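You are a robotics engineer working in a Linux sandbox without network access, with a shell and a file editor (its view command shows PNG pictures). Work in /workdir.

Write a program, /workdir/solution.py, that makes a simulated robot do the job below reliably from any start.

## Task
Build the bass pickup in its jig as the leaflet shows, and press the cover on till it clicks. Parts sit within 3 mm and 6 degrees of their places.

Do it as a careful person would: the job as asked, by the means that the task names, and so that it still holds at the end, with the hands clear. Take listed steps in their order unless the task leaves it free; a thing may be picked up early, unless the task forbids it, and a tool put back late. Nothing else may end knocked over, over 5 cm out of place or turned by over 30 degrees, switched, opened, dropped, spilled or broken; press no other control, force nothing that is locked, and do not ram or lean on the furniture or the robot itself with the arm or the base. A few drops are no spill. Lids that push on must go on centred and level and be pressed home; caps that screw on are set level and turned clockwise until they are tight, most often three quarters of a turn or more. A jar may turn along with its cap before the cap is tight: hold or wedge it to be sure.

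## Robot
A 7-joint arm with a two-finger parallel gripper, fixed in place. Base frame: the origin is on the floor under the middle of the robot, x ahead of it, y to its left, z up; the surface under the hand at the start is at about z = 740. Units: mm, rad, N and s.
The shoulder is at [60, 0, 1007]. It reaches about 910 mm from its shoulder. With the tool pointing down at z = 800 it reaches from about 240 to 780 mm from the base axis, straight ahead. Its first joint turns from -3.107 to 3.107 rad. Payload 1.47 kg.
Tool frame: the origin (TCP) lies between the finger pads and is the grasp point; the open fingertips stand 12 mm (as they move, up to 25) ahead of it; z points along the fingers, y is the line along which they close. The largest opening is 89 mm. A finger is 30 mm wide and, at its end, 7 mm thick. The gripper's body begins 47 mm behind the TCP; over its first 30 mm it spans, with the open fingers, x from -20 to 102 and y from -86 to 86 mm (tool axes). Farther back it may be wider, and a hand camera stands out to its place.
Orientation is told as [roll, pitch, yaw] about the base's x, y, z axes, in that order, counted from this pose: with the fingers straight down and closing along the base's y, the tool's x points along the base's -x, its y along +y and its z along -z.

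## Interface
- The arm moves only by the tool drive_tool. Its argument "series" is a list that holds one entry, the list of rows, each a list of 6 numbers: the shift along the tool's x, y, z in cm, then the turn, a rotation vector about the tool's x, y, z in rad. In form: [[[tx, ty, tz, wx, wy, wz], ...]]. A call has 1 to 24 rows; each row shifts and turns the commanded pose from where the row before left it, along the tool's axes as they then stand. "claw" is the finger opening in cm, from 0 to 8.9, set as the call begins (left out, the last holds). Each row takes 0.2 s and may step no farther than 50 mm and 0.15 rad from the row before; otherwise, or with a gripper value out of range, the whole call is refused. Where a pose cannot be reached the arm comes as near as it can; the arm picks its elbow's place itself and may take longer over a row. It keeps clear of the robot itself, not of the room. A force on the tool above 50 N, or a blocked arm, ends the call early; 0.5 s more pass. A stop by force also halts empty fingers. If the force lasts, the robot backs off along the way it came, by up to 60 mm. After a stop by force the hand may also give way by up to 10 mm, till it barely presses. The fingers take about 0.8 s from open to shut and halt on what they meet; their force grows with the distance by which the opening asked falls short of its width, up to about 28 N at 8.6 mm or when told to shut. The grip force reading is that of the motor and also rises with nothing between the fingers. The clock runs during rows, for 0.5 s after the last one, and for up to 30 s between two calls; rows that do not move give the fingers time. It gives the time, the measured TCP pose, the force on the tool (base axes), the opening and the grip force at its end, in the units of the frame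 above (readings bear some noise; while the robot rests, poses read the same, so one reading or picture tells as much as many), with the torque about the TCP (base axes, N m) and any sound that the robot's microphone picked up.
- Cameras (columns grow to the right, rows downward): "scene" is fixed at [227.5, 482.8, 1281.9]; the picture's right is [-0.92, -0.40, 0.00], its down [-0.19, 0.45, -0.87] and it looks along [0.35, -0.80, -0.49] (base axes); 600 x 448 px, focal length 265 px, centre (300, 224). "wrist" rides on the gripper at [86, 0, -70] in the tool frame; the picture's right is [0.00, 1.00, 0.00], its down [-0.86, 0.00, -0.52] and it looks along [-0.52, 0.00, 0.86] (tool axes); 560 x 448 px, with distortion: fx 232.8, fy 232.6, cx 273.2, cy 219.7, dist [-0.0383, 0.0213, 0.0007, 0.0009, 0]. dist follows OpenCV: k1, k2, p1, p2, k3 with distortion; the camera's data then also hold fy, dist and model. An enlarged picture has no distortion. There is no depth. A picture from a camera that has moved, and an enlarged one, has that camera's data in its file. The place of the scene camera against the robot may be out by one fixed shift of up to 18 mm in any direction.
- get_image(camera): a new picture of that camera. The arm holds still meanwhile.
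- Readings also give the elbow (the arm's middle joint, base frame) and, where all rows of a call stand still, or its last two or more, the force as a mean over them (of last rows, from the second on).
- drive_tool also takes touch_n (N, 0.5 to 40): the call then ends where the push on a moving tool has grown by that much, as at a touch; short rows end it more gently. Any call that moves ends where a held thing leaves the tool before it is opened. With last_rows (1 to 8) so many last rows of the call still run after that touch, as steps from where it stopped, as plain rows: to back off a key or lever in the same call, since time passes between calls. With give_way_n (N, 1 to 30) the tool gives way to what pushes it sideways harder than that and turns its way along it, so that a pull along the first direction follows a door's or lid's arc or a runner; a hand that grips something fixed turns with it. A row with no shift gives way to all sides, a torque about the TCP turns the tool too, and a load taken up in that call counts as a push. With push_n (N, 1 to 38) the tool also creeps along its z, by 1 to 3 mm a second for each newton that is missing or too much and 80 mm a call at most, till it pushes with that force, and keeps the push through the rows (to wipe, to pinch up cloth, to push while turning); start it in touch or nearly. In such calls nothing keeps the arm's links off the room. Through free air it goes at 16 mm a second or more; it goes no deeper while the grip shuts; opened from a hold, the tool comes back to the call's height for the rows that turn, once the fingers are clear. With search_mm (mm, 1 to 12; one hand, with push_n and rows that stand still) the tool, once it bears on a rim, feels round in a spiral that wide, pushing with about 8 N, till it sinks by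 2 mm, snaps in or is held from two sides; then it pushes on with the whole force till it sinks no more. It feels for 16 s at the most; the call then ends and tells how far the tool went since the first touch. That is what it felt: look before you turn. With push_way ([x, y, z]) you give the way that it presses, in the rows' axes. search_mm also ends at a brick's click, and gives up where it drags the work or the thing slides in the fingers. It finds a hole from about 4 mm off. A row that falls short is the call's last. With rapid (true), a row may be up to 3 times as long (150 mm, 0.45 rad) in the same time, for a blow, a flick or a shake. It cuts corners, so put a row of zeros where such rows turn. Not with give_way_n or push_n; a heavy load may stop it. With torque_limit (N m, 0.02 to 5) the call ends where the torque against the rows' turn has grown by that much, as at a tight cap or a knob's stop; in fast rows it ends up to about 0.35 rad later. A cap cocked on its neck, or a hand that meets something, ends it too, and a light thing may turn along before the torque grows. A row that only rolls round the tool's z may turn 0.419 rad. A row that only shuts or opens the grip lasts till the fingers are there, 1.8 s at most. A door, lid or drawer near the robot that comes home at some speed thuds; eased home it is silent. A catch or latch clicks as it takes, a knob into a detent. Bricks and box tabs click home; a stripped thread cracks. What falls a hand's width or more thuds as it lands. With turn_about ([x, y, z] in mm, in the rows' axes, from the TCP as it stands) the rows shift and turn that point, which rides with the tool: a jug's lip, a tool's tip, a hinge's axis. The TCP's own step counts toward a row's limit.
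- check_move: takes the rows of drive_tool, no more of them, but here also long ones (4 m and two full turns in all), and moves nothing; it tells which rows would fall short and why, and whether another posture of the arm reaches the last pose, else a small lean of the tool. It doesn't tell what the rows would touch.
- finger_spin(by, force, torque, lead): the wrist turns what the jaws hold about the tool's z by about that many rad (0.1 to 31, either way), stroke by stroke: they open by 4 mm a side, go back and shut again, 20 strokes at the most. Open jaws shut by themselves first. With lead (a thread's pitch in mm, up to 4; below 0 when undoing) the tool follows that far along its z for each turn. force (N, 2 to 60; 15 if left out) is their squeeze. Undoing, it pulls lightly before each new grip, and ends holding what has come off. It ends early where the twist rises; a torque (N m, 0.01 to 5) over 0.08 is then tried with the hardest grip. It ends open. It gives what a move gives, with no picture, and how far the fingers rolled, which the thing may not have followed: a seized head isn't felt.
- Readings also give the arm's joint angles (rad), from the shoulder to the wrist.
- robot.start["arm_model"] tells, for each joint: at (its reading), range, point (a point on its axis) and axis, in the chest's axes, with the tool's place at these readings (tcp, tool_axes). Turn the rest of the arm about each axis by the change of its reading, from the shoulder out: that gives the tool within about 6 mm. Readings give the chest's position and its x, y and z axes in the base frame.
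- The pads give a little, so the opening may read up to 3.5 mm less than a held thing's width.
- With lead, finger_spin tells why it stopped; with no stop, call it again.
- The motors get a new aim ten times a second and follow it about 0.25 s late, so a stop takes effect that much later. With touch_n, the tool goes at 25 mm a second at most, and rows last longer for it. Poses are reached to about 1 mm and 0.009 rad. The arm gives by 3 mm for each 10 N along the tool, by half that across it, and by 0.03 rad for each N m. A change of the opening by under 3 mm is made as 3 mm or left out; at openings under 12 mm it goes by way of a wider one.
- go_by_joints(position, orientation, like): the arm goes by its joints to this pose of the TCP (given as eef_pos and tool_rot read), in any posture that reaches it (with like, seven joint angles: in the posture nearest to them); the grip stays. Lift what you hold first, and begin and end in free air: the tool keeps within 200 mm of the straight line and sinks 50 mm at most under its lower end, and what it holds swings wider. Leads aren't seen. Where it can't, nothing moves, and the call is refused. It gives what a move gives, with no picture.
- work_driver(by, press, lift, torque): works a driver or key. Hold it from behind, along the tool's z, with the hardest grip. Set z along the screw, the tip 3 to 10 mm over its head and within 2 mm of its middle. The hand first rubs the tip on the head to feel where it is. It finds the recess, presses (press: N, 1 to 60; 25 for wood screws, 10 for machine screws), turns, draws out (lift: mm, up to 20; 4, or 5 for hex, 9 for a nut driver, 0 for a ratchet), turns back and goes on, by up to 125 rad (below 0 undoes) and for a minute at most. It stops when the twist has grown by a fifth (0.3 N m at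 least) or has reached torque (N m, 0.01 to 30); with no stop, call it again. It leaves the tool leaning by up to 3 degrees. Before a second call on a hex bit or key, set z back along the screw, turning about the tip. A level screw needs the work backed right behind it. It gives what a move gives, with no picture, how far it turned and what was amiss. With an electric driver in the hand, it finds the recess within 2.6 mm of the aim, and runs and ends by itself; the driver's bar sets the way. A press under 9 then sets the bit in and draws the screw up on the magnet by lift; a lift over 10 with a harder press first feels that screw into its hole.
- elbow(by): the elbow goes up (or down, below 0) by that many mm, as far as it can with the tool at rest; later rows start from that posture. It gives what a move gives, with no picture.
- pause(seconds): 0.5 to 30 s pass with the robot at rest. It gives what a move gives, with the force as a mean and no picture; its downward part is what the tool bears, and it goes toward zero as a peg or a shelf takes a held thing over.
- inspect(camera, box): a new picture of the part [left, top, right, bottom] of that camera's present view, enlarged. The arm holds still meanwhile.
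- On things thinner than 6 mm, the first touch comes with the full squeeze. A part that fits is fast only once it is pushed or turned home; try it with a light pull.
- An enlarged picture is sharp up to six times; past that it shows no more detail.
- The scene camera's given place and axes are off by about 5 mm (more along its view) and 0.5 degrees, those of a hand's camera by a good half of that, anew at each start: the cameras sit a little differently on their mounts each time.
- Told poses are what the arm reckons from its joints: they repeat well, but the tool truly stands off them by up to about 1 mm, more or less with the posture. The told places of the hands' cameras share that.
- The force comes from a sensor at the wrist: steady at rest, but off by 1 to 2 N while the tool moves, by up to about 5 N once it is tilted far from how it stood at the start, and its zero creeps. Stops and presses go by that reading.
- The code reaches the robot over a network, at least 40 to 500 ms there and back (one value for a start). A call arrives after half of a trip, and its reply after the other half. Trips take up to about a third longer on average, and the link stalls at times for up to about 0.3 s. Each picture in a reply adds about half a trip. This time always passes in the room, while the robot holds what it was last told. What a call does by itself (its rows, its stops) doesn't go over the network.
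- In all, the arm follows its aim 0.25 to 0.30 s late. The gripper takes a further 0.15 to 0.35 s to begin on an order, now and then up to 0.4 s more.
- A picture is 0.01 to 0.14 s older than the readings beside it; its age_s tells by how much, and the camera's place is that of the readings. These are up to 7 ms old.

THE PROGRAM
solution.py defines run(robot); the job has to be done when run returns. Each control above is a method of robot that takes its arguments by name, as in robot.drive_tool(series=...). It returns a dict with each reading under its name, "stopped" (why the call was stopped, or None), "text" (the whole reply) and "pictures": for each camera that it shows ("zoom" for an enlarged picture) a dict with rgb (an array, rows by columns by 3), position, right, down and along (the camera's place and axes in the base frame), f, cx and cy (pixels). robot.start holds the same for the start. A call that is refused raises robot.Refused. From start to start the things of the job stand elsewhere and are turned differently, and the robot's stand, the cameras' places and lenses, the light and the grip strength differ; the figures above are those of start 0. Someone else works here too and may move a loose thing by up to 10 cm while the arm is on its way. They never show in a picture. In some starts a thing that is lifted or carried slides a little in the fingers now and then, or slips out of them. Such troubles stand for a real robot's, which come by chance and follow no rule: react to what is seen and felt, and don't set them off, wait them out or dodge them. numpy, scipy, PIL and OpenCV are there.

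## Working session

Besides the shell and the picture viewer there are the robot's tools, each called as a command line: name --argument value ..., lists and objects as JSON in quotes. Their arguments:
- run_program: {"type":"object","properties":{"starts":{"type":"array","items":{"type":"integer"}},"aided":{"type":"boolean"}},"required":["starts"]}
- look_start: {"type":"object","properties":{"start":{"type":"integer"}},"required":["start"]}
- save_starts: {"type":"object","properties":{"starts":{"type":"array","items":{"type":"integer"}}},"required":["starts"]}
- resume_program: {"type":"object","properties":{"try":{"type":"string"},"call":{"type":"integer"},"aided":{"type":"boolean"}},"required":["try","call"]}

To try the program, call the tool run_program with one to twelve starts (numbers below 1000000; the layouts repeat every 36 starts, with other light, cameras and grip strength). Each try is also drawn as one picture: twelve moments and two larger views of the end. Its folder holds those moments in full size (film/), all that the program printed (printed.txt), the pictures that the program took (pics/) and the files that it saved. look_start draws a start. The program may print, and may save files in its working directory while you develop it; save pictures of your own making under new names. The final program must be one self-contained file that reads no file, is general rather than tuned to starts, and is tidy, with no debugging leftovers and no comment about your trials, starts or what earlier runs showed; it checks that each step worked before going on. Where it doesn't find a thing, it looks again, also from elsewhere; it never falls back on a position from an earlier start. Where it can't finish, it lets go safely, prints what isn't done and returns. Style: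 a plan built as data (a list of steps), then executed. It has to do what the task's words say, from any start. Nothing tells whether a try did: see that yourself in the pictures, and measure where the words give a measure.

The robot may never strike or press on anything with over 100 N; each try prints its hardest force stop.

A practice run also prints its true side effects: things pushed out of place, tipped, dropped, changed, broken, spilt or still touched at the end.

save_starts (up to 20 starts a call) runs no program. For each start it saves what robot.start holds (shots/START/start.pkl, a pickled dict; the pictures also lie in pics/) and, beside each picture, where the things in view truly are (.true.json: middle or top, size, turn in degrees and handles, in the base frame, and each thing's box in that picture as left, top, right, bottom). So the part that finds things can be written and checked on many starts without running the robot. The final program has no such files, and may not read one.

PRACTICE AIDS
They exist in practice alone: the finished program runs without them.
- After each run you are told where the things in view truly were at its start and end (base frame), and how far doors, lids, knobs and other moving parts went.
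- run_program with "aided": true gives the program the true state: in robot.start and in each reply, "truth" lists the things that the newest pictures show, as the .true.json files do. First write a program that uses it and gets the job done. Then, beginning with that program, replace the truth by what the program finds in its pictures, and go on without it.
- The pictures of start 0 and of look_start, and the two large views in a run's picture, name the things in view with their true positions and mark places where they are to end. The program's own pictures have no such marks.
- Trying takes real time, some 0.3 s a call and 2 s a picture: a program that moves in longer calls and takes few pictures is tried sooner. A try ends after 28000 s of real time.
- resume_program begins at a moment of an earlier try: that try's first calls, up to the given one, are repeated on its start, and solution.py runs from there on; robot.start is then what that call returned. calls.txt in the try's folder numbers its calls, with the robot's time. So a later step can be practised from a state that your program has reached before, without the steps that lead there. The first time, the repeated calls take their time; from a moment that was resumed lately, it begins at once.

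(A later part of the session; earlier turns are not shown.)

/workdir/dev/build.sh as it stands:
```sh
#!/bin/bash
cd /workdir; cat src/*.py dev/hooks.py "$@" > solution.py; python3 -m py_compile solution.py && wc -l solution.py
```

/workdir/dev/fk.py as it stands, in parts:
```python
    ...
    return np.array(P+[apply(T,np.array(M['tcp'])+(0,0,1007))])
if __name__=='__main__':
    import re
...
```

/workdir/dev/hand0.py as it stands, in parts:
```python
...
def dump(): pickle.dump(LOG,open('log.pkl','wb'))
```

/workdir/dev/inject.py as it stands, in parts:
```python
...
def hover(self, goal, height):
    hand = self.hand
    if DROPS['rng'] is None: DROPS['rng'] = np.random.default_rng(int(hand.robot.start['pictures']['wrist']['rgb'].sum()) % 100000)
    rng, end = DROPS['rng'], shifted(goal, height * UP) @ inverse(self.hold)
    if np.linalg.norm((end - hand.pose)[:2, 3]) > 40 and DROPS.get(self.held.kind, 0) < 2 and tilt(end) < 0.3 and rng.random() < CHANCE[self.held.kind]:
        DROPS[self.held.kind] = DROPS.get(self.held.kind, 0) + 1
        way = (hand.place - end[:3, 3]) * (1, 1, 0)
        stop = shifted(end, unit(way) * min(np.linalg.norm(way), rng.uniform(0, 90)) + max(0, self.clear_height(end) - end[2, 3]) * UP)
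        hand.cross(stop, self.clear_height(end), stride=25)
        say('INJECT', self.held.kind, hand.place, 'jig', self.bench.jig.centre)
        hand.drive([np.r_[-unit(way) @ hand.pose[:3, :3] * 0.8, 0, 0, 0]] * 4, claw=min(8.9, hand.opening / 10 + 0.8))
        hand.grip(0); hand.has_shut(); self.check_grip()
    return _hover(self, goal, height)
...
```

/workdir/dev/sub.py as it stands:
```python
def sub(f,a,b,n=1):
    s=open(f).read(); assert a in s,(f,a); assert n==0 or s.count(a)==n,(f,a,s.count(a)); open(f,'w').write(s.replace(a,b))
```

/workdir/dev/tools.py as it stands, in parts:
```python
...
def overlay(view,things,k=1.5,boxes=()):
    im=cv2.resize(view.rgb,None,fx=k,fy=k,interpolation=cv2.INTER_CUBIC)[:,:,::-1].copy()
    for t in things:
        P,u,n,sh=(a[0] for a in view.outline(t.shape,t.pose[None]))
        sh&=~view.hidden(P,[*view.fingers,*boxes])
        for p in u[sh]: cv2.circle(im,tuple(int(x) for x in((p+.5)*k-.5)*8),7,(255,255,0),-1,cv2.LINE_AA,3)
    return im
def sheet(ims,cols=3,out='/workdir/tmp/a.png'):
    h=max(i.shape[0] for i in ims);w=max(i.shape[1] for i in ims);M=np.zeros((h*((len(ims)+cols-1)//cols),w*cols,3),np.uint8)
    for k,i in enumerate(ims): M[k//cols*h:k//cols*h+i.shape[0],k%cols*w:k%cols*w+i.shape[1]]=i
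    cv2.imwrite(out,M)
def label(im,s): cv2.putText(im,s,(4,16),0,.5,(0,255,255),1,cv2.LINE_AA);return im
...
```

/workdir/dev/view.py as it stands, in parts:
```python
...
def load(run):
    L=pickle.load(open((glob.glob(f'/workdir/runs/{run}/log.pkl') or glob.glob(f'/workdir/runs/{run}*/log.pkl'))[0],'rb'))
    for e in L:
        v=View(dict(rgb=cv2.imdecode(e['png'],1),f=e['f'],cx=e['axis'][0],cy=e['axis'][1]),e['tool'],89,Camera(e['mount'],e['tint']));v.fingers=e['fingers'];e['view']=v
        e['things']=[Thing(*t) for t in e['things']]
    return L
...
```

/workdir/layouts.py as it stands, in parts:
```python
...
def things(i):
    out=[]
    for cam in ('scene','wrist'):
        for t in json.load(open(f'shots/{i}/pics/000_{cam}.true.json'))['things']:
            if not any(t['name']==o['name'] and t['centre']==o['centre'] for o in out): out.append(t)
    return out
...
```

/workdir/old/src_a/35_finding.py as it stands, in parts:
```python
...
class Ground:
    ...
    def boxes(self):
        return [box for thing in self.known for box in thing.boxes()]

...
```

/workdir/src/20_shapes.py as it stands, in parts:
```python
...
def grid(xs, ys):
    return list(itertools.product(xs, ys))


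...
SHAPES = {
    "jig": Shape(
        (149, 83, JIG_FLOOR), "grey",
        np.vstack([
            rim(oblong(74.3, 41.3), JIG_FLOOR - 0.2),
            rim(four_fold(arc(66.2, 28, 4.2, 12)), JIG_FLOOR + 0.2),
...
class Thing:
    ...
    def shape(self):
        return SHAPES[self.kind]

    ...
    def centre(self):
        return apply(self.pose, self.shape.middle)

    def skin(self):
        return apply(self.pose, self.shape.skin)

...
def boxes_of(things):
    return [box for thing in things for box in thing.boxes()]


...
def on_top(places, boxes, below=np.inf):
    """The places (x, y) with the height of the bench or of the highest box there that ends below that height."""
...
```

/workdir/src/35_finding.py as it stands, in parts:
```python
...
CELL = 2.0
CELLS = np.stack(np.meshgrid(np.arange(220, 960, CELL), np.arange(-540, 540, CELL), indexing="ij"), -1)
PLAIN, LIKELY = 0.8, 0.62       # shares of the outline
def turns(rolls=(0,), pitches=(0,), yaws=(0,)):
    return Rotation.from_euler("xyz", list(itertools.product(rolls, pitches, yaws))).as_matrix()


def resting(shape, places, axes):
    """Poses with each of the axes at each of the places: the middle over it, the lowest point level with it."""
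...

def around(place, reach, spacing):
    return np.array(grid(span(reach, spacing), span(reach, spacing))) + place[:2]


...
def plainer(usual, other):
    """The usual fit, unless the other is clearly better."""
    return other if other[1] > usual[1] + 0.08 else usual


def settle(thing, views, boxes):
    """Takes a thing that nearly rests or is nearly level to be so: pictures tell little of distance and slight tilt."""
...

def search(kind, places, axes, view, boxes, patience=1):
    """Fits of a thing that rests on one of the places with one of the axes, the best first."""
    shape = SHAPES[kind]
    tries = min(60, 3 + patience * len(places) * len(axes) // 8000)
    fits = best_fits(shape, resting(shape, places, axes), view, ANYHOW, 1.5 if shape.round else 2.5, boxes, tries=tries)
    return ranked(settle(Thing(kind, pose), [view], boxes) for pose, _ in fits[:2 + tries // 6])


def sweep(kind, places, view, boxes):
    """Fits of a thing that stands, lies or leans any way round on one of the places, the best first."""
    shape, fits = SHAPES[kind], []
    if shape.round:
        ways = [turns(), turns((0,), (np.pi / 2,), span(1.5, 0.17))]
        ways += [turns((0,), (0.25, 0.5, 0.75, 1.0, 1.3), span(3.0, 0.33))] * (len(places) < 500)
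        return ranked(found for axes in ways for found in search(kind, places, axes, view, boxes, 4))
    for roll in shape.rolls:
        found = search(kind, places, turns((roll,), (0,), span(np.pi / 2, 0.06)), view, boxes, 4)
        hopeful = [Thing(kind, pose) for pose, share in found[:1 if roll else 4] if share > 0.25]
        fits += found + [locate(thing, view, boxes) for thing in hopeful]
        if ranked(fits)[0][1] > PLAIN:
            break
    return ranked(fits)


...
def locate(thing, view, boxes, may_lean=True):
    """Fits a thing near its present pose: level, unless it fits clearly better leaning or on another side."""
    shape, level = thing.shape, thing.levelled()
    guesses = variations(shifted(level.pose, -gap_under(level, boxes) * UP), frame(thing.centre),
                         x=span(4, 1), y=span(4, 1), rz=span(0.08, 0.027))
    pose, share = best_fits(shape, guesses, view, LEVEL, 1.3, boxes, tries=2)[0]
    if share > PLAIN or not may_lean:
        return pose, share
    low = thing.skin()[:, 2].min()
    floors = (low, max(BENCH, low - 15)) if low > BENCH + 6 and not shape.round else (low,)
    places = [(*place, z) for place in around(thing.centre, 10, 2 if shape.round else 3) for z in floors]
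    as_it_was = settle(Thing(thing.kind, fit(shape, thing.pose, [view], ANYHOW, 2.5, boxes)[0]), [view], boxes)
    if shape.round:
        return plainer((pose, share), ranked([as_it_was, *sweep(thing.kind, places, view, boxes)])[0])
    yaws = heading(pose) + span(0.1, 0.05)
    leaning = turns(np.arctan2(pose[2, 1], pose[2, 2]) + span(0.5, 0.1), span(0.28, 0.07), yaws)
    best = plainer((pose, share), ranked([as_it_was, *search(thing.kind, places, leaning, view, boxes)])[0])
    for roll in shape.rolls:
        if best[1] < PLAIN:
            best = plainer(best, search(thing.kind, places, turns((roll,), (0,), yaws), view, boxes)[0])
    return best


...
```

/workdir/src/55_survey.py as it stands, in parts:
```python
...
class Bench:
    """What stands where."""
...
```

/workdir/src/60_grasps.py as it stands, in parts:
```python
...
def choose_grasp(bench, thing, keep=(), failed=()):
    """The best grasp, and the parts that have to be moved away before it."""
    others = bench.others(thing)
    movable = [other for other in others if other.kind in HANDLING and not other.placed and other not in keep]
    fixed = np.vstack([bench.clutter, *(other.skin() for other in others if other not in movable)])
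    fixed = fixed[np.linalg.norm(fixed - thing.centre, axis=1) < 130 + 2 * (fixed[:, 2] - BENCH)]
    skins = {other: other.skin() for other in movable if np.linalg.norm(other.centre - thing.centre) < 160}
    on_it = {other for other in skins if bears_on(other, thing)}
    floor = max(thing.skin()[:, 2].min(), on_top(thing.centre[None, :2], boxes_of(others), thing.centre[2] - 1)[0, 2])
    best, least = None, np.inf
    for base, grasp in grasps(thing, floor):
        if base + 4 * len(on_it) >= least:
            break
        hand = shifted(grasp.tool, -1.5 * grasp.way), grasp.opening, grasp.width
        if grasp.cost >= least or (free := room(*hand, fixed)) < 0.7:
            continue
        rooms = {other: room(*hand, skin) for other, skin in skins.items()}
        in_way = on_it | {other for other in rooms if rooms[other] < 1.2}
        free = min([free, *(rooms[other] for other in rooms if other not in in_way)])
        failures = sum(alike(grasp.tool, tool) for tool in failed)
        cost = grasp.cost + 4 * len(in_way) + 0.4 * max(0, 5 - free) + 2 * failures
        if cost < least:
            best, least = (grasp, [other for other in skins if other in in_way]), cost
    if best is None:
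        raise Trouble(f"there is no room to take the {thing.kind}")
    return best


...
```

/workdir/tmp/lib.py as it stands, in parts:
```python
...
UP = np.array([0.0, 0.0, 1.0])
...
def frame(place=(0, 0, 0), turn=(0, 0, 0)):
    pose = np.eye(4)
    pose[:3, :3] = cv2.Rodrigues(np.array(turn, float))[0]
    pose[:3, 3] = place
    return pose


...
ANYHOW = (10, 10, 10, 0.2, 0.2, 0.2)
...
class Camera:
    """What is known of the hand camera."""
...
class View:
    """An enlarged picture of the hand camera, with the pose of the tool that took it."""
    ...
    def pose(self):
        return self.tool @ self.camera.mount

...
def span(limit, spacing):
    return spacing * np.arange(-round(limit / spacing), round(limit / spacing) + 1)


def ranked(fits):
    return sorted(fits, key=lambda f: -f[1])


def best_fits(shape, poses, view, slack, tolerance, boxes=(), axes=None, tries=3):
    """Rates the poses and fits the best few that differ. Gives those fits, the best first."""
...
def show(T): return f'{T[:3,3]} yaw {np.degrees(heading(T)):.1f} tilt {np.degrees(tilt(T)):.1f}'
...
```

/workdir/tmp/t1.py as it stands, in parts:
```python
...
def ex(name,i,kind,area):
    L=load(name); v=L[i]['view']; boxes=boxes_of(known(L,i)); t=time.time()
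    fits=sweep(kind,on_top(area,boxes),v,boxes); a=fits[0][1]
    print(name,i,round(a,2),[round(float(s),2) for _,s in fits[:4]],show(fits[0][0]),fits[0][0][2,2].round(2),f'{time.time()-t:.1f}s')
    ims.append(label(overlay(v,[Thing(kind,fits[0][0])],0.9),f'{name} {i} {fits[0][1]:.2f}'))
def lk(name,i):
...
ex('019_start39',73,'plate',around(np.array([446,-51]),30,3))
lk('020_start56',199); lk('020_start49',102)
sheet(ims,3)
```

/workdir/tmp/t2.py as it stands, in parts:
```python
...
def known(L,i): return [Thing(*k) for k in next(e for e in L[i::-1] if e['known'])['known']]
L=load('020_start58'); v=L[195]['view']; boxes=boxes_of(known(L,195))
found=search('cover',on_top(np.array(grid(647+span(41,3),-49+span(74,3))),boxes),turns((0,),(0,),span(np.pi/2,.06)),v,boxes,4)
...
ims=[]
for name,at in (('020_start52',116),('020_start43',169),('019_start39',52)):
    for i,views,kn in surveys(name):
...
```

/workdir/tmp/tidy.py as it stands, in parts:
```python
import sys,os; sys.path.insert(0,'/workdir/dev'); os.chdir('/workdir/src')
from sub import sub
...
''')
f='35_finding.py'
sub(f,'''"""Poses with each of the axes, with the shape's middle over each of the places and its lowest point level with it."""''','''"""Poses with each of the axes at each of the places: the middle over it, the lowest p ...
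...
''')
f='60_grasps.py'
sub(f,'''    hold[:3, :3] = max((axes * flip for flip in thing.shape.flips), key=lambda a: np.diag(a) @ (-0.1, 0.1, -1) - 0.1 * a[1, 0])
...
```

View /workdir/tmp/a.png

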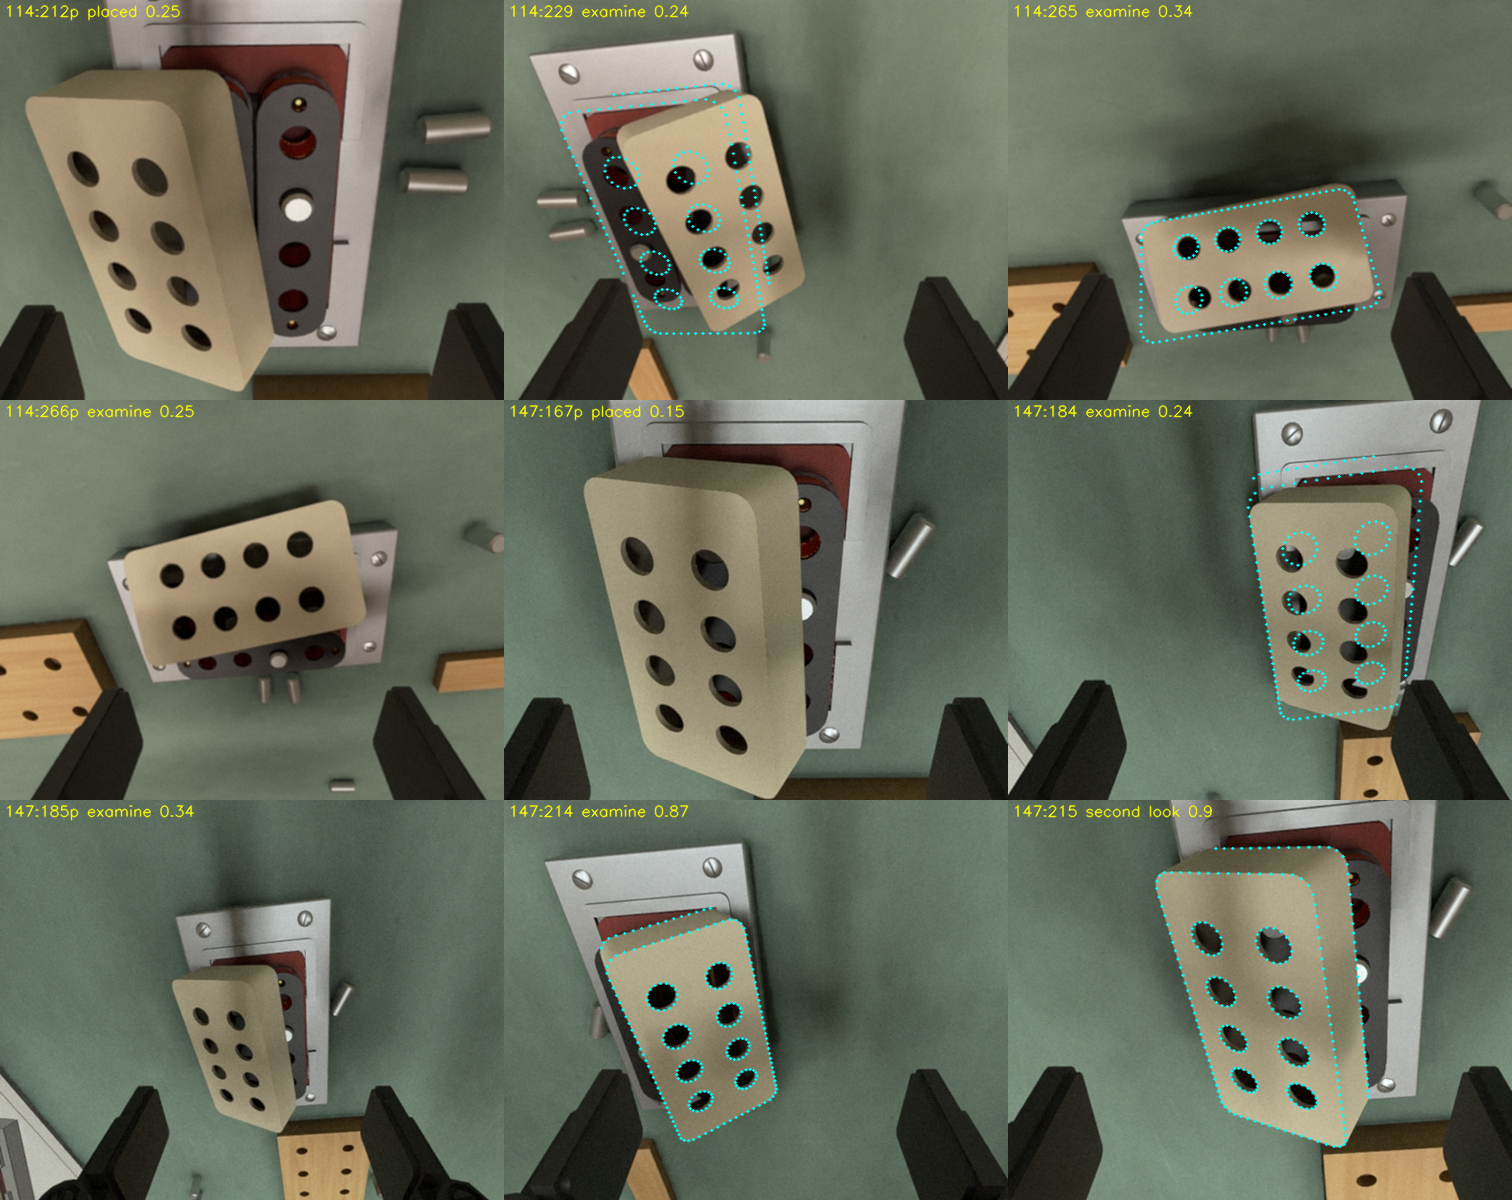

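```bash
cd /workdir && nproc && cat > tmp/t5.py <<'EOF'
import sys,time; sys.path.insert(0,'/workdir')
from dev.tools import *
from dev.view import load
from multiprocessing import Pool
def known(L,i): return [Thing(*k) for k in next(e for e in L[i::-1] if e['known'])['known']]
def ex(a):
    name,i,kind,area=a
    L=load(name); v=L[i]['view']; boxes=boxes_of(known(L,i)); t=time.time()
    if area is None:
        th=L[i]['things'][0]; fits=[locate(th,v,boxes)]; kind=th.kind
    else: fits=sweep(kind,on_top(area,boxes),v,boxes)
    th=Thing(kind,fits[0][0])
    return f"{name} {i} {[round(float(s),2) for _,s in fits[:4]]} {th.centre} {show(th.pose)} {time.time()-t:.1f}s", label(overlay(v,[th],0.7),f'{name} {i} {fits[0][1]:.2f}')
jig=lambda x,y: np.array(grid(x+span(41,3),y+span(74,3)))
cases=[('027_start114',229,'cover',around(np.array([590,-46]),30,3)),('027_start114',265,'cover',around(np.array([590,-46]),30,3)),('027_start114',266,'cover',jig(547,-49)),
('027_start147',184,'cover',around(np.array([575,-49]),30,3)),('027_start147',185,'cover',jig(547,-50)),('027_start147',214,'cover',around(np.array([575,-49]),30,3)),
('020_start58',195,'cover',jig(647,-49)),('020_start58',223,'cover',jig(647,-49)),('020_start43',188,'cover',around(np.array([721,-164]),30,3)),
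('019_start39',73,'plate',around(np.array([446,-51]),30,3)),('020_start56',199,None,None),('020_start49',102,None,None)]
if __name__=='__main__':
    cv2.setNumThreads(1)
    with Pool(4) as p: res=p.map(ex,cases,1)
    for s,_ in res: print(s)
    sheet([im for _,im in res],4)
EOF
export OMP_NUM_THREADS=1 OPENBLAS_NUM_THREADS=1; time python3 tmp/t5.py; grep -h "left the tool" runs/0{18,24,26}_*/log.txt runs/01[0-7]_*/log.txt 2>/dev/null | cut -c1-140 | head -40
```

```text
2
Still running in the background as job /tmp/bash_jobs.1000/bc68007565e0 (pid 8734).
```

```bash
cd /workdir; J=/tmp/bash_jobs.1000/bc68007565e0; cat $J/stdout $J/stderr; cat $J/rc; ps aux | grep t5.py | head; free -g
```

```text
2
agent     8898  0.0  0.0   4320  2672 ?        S    22:56   0:00 grep t5.py
               total        used        free      shared  buff/cache   available
Mem:               3           1           2           0           0           2
Swap:              0           0           0cat: /tmp/bash_jobs.1000/bc68007565e0/rc: No such file or directory
```

```bash
cd /workdir && kill -- -$(cat /tmp/bash_jobs.1000/bc68007565e0/pid); sleep 1; cat > tmp/mk5.py <<'EOF'
import sys; sys.path.insert(0,'/workdir')
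from dev.tools import *
jig=lambda x,y: np.array(grid(x+span(41,3),y+span(74,3)))
cases=[('027_start114',229,'cover',around(np.array([590,-46]),30,3)),('027_start114',265,'cover',around(np.array([590,-46]),30,3)),('027_start114',266,'cover',jig(547,-49)),
('027_start147',184,'cover',around(np.array([575,-49]),30,3)),('027_start147',185,'cover',jig(547,-50)),('027_start147',214,'cover',around(np.array([575,-49]),30,3)),
('020_start58',195,'cover',jig(647,-49)),('020_start58',223,'cover',jig(647,-49)),('020_start43',188,'cover',around(np.array([721,-164]),30,3)),
('019_start39',73,'plate',around(np.array([446,-51]),30,3)),('020_start56',199,None,None),('020_start49',102,None,None)]
out=[]
for name,i,kind,area in cases:
    L=pickle.load(open(f'/workdir/runs/{name}/log.pkl','rb'))
    out.append((name,i,kind,area,L[i],next(e for e in L[i::-1] if e['known'])['known']))
pickle.dump(out,open('/workdir/tmp/cases5.pkl','wb'))
EOF
cat > tmp/t5.py <<'EOF'
import sys,time; sys.path.insert(0,'/workdir')
from dev.tools import *
def view_of(e):
    v=View(dict(rgb=cv2.imdecode(e['png'],1),f=e['f'],cx=e['axis'][0],cy=e['axis'][1]),e['tool'],89,Camera(e['mount'],e['tint']));v.fingers=e['fingers'];return v
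CASES=pickle.load(open('/workdir/tmp/cases5.pkl','rb'))
if __name__=='__main__':
    ims=[]
    for k in map(int,sys.argv[1:]) if len(sys.argv)>1 else range(len(CASES)):
        name,i,kind,area,e,known=CASES[k]
        v=view_of(e); boxes=boxes_of([Thing(*t) for t in known]); t=time.time()
        if area is None:
            th=Thing(*e['things'][0]); fits=[locate(th,v,boxes)]; kind=th.kind
        else: fits=sweep(kind,on_top(area,boxes),v,boxes)
        th=Thing(kind,fits[0][0])
        print(f"{k} {name} {i} {[round(float(s),2) for _,s in fits[:4]]} {th.centre} {show(th.pose)} {time.time()-t:.1f}s",flush=True)
        ims.append(label(overlay(v,[th],0.7),f'{name} {i} {fits[0][1]:.2f}'))
    sheet(ims,4)
EOF
export OMP_NUM_THREADS=1 OPENBLAS_NUM_THREADS=1; python3 tmp/mk5.py; timeout 500 python3 tmp/t5.py 0 1 2 3 4 5; grep -H "left the tool" runs/0{18,24,26}_*/log.txt 2>/dev/null | cut -c1-160 | head -20
```

```text
0 027_start114 229 [0.15, 0.0, 0.0, 0.0] [562.95 -19.4  795.24] [563.77 -19.64 784.27] yaw -89.4 tilt 4.4 11.8s
1 027_start114 265 [0.31, 0.31, 0.31, 0.3] [582.02 -43.27 789.54] [591.26 -42.01 795.38] yaw -82.1 tilt 57.9 26.7s
2 027_start114 266 [0.25, 0.25, 0.23, 0.22] [534.3  -49.02 808.95] [523.41 -50.56 808.95] yaw -81.9 tilt 90.0 45.8s
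3 027_start147 184 [0.22, 0.21, 0.2, 0.18] [561.91 -62.21 792.71] [560.43 -62.59 781.81] yaw -86.7 tilt 8.0 12.8s
4 027_start147 185 [0.38, 0.37, 0.35, 0.33] [541.46 -57.95 794.79] [541.65 -59.12 783.85] yaw -88.9 tilt 6.2 88.7s
5 027_start147 214 [0.87, 0.86, 0.27, 0.27] [562.06 -48.8  781.28] [556.78 -48.97 771.63] yaw 93.6 tilt 28.7 23.2s
runs/018_start55/log.txt:[770 p227] EVENT None stopped in row 2: the held thing left the tool [598.1, -49.2, 805.7]
runs/018_start57/log.txt:[536 p139] EVENT None stopped in row 3: the held thing left the tool [546.8, -0.1, 806.5]
runs/018_start62/log.txt:[95 p39] EVENT None stopped in row 6: the held thing left the tool [457.2, -77.7, 839.5]
runs/018_start62/log.txt:[461 p106] EVENT None stopped in row 3: the held thing left the tool [545.5, -49.7, 806.2]
runs/018_start65/log.txt:[384 p75] EVENT None stopped in row 3: the held thing left the tool [648.5, -50.4, 806.1]
runs/018_start67/log.txt:[57 p21] EVENT None stopped in row 12: the held thing left the tool [566.8, 19.5, 839.5]
runs/018_start71/log.txt:[652 p166] EVENT None stopped in row 3: the held thing left the tool [649.2, 49.5, 807.1]
runs/024_start104/log.txt:[298 p59] EVENT None stopped in row 3: the held thing left the tool [646.7, -99.6, 806.1]
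runs/024_start105/log.txt:[57 p21] EVENT None stopped in row 6: the held thing left the tool [613.7, -239.6, 812.7]
runs/024_start105/log.txt:[146 p45] EVENT None stopped in row 4: the held thing left the tool [750.0, 20.0, 796.4]
runs/024_start105/log.txt:[384 p95] EVENT None stopped in row 3: the held thing left the tool [646.8, -99.7, 806.2]
runs/024_start107/log.txt:[360 p84] EVENT None stopped in row 3: the held thing left the tool [646.7, 50.5, 809.9]
runs/024_start81/log.txt:[292 p59] EVENT None stopped in row 3: the held thing left the tool [595.7, 50.6, 807.2]
runs/024_start85/log.txt:[315 p68] EVENT None stopped in row 2: the held thing left the tool [546.1, -50.5, 806.8]
runs/024_start96/log.txt:[295 p59] EVENT None stopped in row 3: the held thing left the tool [647.9, -149.5, 807.0]
runs/024_start99/log.txt:[322 p65] EVENT None stopped in row 2: the held thing left the tool [548.1, -100.7, 806.1]
runs/026_start156/log.txt:[413 p100] EVENT None stopped in row 3: the held thing left the tool [546.8, 0.2, 810.0]
runs/026_start164/log.txt:[312 p66] EVENT None stopped in row 2: the held thing left the tool [549.6, -100.2, 805.9]
runs/026_start166/log.txt:[308 p62] EVENT None stopped in row 3: the held thing left the tool [647.1, -50.5, 806.2]
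runs/026_start167/log.txt:[311 p66] EVENT None stopped in row 2: the held thing left the tool [598.1, -99.4, 805.7]
```

```bash
cd /workdir && cat > tmp/t6.py <<'EOF'
import sys,time; sys.path.insert(0,'/workdir')
from tmp.t5 import *
def let_down(shape, poses, boxes):
    tops = on_top(CELLS.reshape(-1, 2), boxes)[:, 2].reshape(CELLS.shape[:2])
    gaps = np.full(len(poses), np.inf)
    for point in shape.skin[::len(shape.skin) // 150 + 1]:
        places = poses[:, :3, :3] @ point + poses[:, :3, 3]
        under = ndimage.map_coordinates(tops, ((places[:, :2] - CELLS[0, 0]) / CELL).T, order=0, mode="nearest")
        gaps = np.minimum(gaps, places[:, 2] - under)
    poses[:, 2, 3] -= gaps
    return poses
for k in map(int,sys.argv[1:]):
    name,i,kind,area,e,known=CASES[k]
    v=view_of(e); boxes=boxes_of([Thing(*t) for t in known]); t=time.time(); shape=SHAPES[kind]
    places=on_top(area,boxes)
    poses=let_down(shape,resting(shape,places[::2],turns(span(0.5,0.25),span(0.18,0.18),span(np.pi/2,0.1))),boxes); t1=time.time()
    fits=best_fits(shape,poses,v,ANYHOW,2.5,boxes,tries=40); t2=time.time()
    fits=ranked(settle(Thing(kind,p),[v],boxes) for p,_ in fits[:8])
    th=Thing(kind,fits[0][0])
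    print(f"{k} {name} {i} {len(poses)} {[round(float(s),2) for _,s in fits[:8]]} {th.centre} {show(th.pose)} {t1-t:.1f} {t2-t1:.1f} {time.time()-t2:.1f}s",flush=True)
EOF
export OMP_NUM_THREADS=1 OPENBLAS_NUM_THREADS=1; timeout 550 python3 tmp/t6.py 0 1 2 3 4 5 6 7 9
```

```text
0 027_start114 229 109395 [0.83, 0.83, 0.82, 0.82, 0.82, 0.49, 0.0, 0.0] [574.99 -44.98 778.27] [569.92 -45.57 768.52] yaw -82.2 tilt 27.6 3.1 12.2 0.4s
1 027_start114 265 109395 [0.72, 0.72, 0.72, 0.72, 0.7, 0.68, 0.68, 0.54] [575.39 -45.3  778.22] [570.04 -46.14 768.64] yaw -81.7 tilt 29.5 3.3 12.8 0.4s
2 027_start114 266 366300 [0.8, 0.79, 0.79, 0.79, 0.79, 0.68, 0.65, 0.6] [575.43 -45.53 777.83] [570.52 -46.31 768.02] yaw 98.0 tilt 26.9 8.1 37.6 0.4s
3 027_start147 184 109395 [0.9, 0.9, 0.9, 0.9, 0.9, 0.84, 0.46, 0.0] [561.9  -49.64 781.22] [556.55 -49.8  771.61] yaw 93.5 tilt 29.1 3.1 14.6 0.6s
4 027_start147 185 366300 [0.86, 0.86, 0.86, 0.86, 0.86, 0.86, 0.86, 0.55] [562.08 -49.52 781.19] [556.77 -49.67 771.56] yaw 93.6 tilt 28.9 12.2 50.0 0.6s
5 027_start147 214 109395 [0.87, 0.86, 0.86, 0.86, 0.64, 0.42, 0.0, 0.0] [562.04 -48.84 781.21] [556.77 -49.02 771.56] yaw -86.4 tilt 28.7 4.4 15.0 0.4s
6 020_start58 195 366300 [0.8, 0.8, 0.79, 0.78, 0.78, 0.4, 0.22, 0.0] [652.12 -49.86 780.1 ] [648.19 -49.89 769.82] yaw -90.4 tilt 20.9 12.1 41.2 0.5s
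7 020_start58 223 366300 [0.8, 0.79, 0.79, 0.78, 0.78, 0.48, 0.0, 0.0] [652.   -49.71 780.09] [648.04 -49.74 769.82] yaw -90.4 tilt 21.1 9.9 42.1 0.4s
9 019_start39 73 109395 [0.46, 0.39, 0.38, 0.38, 0.38, 0.38, 0.38, 0.36] [436.95 -47.58 748.49] [436.74 -47.52 746.5 ] yaw 46.5 tilt 6.5 3.4 6.7 0.3s
```

```bash
cd /workdir && cat > tmp/e1.py <<'EOF'
import sys,os; sys.path.insert(0,'/workdir/dev'); os.chdir('/workdir/src')
from sub import sub
f='35_finding.py'
sub(f,'''def around(place, reach, spacing):''','''def let_down(shape, poses, boxes):
    """The poses, each at the height where the shape just touches the bench or one of the boxes."""
    tops = on_top(CELLS.reshape(-1, 2), boxes)[:, 2].reshape(CELLS.shape[:2])
    gaps = np.full(len(poses), np.inf)
    for point in shape.skin[::len(shape.skin) // 150 + 1]:
        places = poses[:, :3, :3] @ point + poses[:, :3, 3]
        under = ndimage.map_coordinates(tops, (places[:, :2] - CELLS[0, 0]).T / CELL, order=0, mode="nearest")
        gaps = np.minimum(gaps, places[:, 2] - under)
    poses[:, 2, 3] -= gaps
    return poses


def around(place, reach, spacing):''')
sub(f,'''def search(kind, places, axes, view, boxes, patience=1):
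    """Fits of a thing that rests on one of the places with one of the axes, the best first."""
    shape = SHAPES[kind]
    tries = min(60, 3 + patience * len(places) * len(axes) // 8000)
    fits = best_fits(shape, resting(shape, places, axes), view, ANYHOW, 1.5 if shape.round else 2.5, boxes, tries=tries)
''','''def search(kind, poses, view, boxes, patience=1):
    """Fits of a thing that rests near one of the poses, the best first."""
    shape = SHAPES[kind]
    tries = min(60, 3 + patience * len(poses) // 8000)
    fits = best_fits(shape, poses, view, ANYHOW, 1.5 if shape.round else 2.5, boxes, tries=tries)
''')
sub(f,'''        return ranked(found for axes in ways for found in search(kind, places, axes, view, boxes, 4))
    for roll in shape.rolls:
        found = search(kind, places, turns((roll,), (0,), span(np.pi / 2, 0.06)), view, boxes, 4)
        hopeful = [Thing(kind, pose) for pose, share in found[:1 if roll else 4] if share > 0.25]
        fits += found + [locate(thing, view, boxes) for thing in hopeful]
        if ranked(fits)[0][1] > PLAIN:
            break
    return ranked(fits)
''','''        return ranked(found for axes in ways for found in search(kind, resting(shape, places, axes), view, boxes, 4))
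    for roll in shape.rolls:
        found = search(kind, resting(shape, places, turns((roll,), (0,), span(np.pi / 2, 0.06))), view, boxes, 4)
        fits += found + [locate(Thing(kind, pose), view, boxes) for pose, share in found[:1] if share > 0.25]
        if ranked(fits)[0][1] > PLAIN:
            return ranked(fits)
    leaning = resting(shape, places[::2], turns(span(0.5, 0.25), span(0.18, 0.18), span(np.pi / 2, 0.1)))
    return ranked(fits + search(kind, let_down(shape, leaning, boxes), view, boxes, 3))
''')
sub(f,'''    leaning = turns(np.arctan2(pose[2, 1], pose[2, 2]) + span(0.5, 0.1), span(0.28, 0.07), yaws)
    best = plainer((pose, share), ranked([as_it_was, *search(thing.kind, places, leaning, view, boxes)])[0])
    for roll in shape.rolls:
        if best[1] < PLAIN:
            best = plainer(best, search(thing.kind, places, turns((roll,), (0,), yaws), view, boxes)[0])
''','''    leaning = resting(shape, places, turns(np.arctan2(pose[2, 1], pose[2, 2]) + span(0.5, 0.1), span(0.28, 0.07), yaws))
    best = plainer((pose, share), ranked([as_it_was, *search(thing.kind, leaning, view, boxes)])[0])
    for roll in shape.rolls:
        if best[1] < PLAIN:
            best = plainer(best, search(thing.kind, resting(shape, places, turns((roll,), (0,), yaws)), view, boxes)[0])
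''')
f='60_grasps.py'
sub(f,'''    floor = max(thing.skin()[:, 2].min(), on_top(thing.centre[None, :2], boxes_of(others), thing.centre[2] - 1)[0, 2])
''','''    low = thing.skin()[:, 2].min()
    floor = max(low, on_top(thing.centre[None, :2], boxes_of(others), low + 3.5)[0, 2])
''')
EOF
cat dev/evalplan.py | head -60; export OMP_NUM_THREADS=1 OPENBLAS_NUM_THREADS=1; (timeout 500 python3 dev/evalplan.py > tmp/plan_before.txt 2>&1; tail -5 tmp/plan_before.txt | cut -c1-250)
```

```text
import sys,time; sys.path.insert(0,'/workdir')
from dev.evalfind import *
import layouts
def world(i):
    import os
    T=[t for t in layouts.things(i) if t['name'] in KINDS]
    if os.path.exists(f'/workdir/runs/014_start{i}/more.pkl') and i!=9: T=[t for t in pickle.load(open(f'/workdir/runs/014_start{i}/more.pkl','rb'))['truth'] if t['name'] in KINDS]
    b=Bench(None); b.things=[Thing(KINDS[t['name']],frame((*t['centre'][:2],t['foot_top_z'][0]),np.radians(t['yaw'])*UP)) for t in T if not t['tilt']]
    r=[t for t in b.things if t.kind=='rest' and abs(np.cos(heading(t.pose)))<.02]; s=[t for t in b.things if t.kind=='stand' and abs(np.cos(heading(t.pose)))<.02]
    p=s[0].pose[:3,3]+(39,-186,0) if s else r[0].pose[:3,3]+(64,159,0) if r else None
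    if p is None: return None
    b.jig=Thing('jig',frame(p,np.pi/2*UP)); b.things.append(b.jig); return b
for i in map(int,sys.argv[1:]) if len(sys.argv)>1 else range(36):
    b=world(i); out=[]; t0=time.time()
    if b is None: print(i,'no jig'); continue
    for kind in ('plate','magnet','coil','pole','cover'):
        while b.loose(kind):
            t=b.loose(kind)[0]
            try:
                g,w=choose_grasp(b,t)
                if g.cost>.7 or w:
                    h=squeezed(t,g.tool); out.append(f"{kind} c{g.cost:.1f} lean{np.degrees(tilt(g.tool)):.0f} x{h[0,3]:.0f} o{g.opening-g.width:.0f} {'' if fit_for_seat(kind,h) else 'REGRASP'}{[o.kind for o in w] or ''}")
                    if not fit_for_seat(kind,h): choose_parking(b,t,h,g.width)
            except Trouble as e: out.append(f'!!{e}')
            b.things.remove(t)
    print(i,f'{time.time()-t0:.0f}s',' | '.join(out))
31 3s coil c7.2 lean16 x-0 o5  | cover c1.8 lean9 x6 o10 
32 8s pole c2.0 lean0 x0 o10 
33 3s plate c0.8 lean8 x2 o7  | magnet c0.8 lean4 x-0 o10 
34 2s magnet c1.4 lean12 x-1 o10  | coil c1.4 lean6 x-0 o10 
35 10s coil c2.1 lean16 x-4 o10  | pole c2.2 lean0 x0 o10 
```

```bash
cd /workdir && export OMP_NUM_THREADS=1 OPENBLAS_NUM_THREADS=1; python3 tmp/e1.py && python3 -c "import dev.tools" && cat > tmp/t7.py <<'EOF'
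import sys,time; sys.path.insert(0,'/workdir')
from tmp.t5 import *
for k,pose in ((2,((570.3,-46,768.3),98,28)),(5,((556.8,-49.4,771.3),93.6,28.7)),(6,((648,-49.8,769.9),89.6,21))):
    name,i,kind,area,e,known=CASES[k]
    b=Bench(None); b.things=[Thing(*t) for t in known]; b.jig=next(t for t in b.things if t.kind=='jig')
    th=Thing('cover',frame(pose[0],np.radians(pose[1])*UP)@frame(turn=(np.radians(pose[2]),0,0))); b.things.append(th)
    print(th.centre)
    g,w=choose_grasp(b,th); print(name,show(g.tool),g.opening,round(g.bite,1),g.to_floor,g.direct,round(g.cost,1),[o.kind for o in w])
EOF
python3 tmp/t7.py; (timeout 400 python3 dev/evalplan.py > tmp/plan_after.txt 2>&1 &  timeout 550 python3 tmp/t5.py 0 1 3 8 9 10 11; wait); diff <(sed 's/ [0-9]*s / /' tmp/plan_before.txt) <(sed 's/ [0-9]*s / /' tmp/plan_after.txt)
```

```text
[575.41 -45.28 778.01]
027_start114 [585.33 -43.89 796.84] yaw -82.0 tilt 28.0 62.5 12.0 False True 0.0 []
[562.07 -49.07 780.95]
027_start147 [572.29 -48.43 799.65] yaw -86.4 tilt 28.7 62.5 12.0 False True 0.0 []
[651.94 -49.83 780.17]
020_start58 [659.58 -49.88 800.08] yaw -90.4 tilt 21.0 62.5 12.0 False True 0.0 []
0 027_start114 229 [0.83, 0.83, 0.82, 0.82] [574.99 -44.98 778.27] [569.92 -45.57 768.52] yaw -82.2 tilt 27.6 29.0s
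1 027_start114 265 [0.72, 0.72, 0.72, 0.72] [575.39 -45.3  778.22] [570.04 -46.14 768.64] yaw -81.7 tilt 29.5 44.3s
3 027_start147 184 [0.9, 0.9, 0.9, 0.9] [561.9  -49.64 781.22] [556.55 -49.8  771.61] yaw 93.5 tilt 29.1 32.0s
8 020_start43 188 [0.76, 0.76, 0.76, 0.76] [ 719.36 -165.97  750.99] [ 719.38 -165.96  761.99] yaw 89.3 tilt 0.1 43.4s
9 019_start39 73 [0.99, 0.99, 0.99, 0.74] [446.  -51.  759.5] [446.  -51.  761.5] yaw 44.2 tilt 0.0 6.1s
10 020_start56 199 [0.82] [ 387.8  -210.17  746.  ] [ 384.58 -207.8   746.  ] yaw 53.6 tilt 90.0 3.7s
11 020_start49 102 [0.92] [541.83 -75.46 761.01] [541.79 -75.56 759.01] yaw -74.1 tilt 3.2 4.6s
```

```bash
cd /workdir && sed -e 's/^CHANCE = .*/CHANCE = dict(plate=0, magnet=0, coil=0, pole=0, cover=1.0)/' -e 's/rng.uniform(0, 90)/rng.uniform(4, 42)/' dev/inject.py > dev/inject_cover.py && dev/build.sh dev/inject_cover.py
```

```text
1681 solution.py
```

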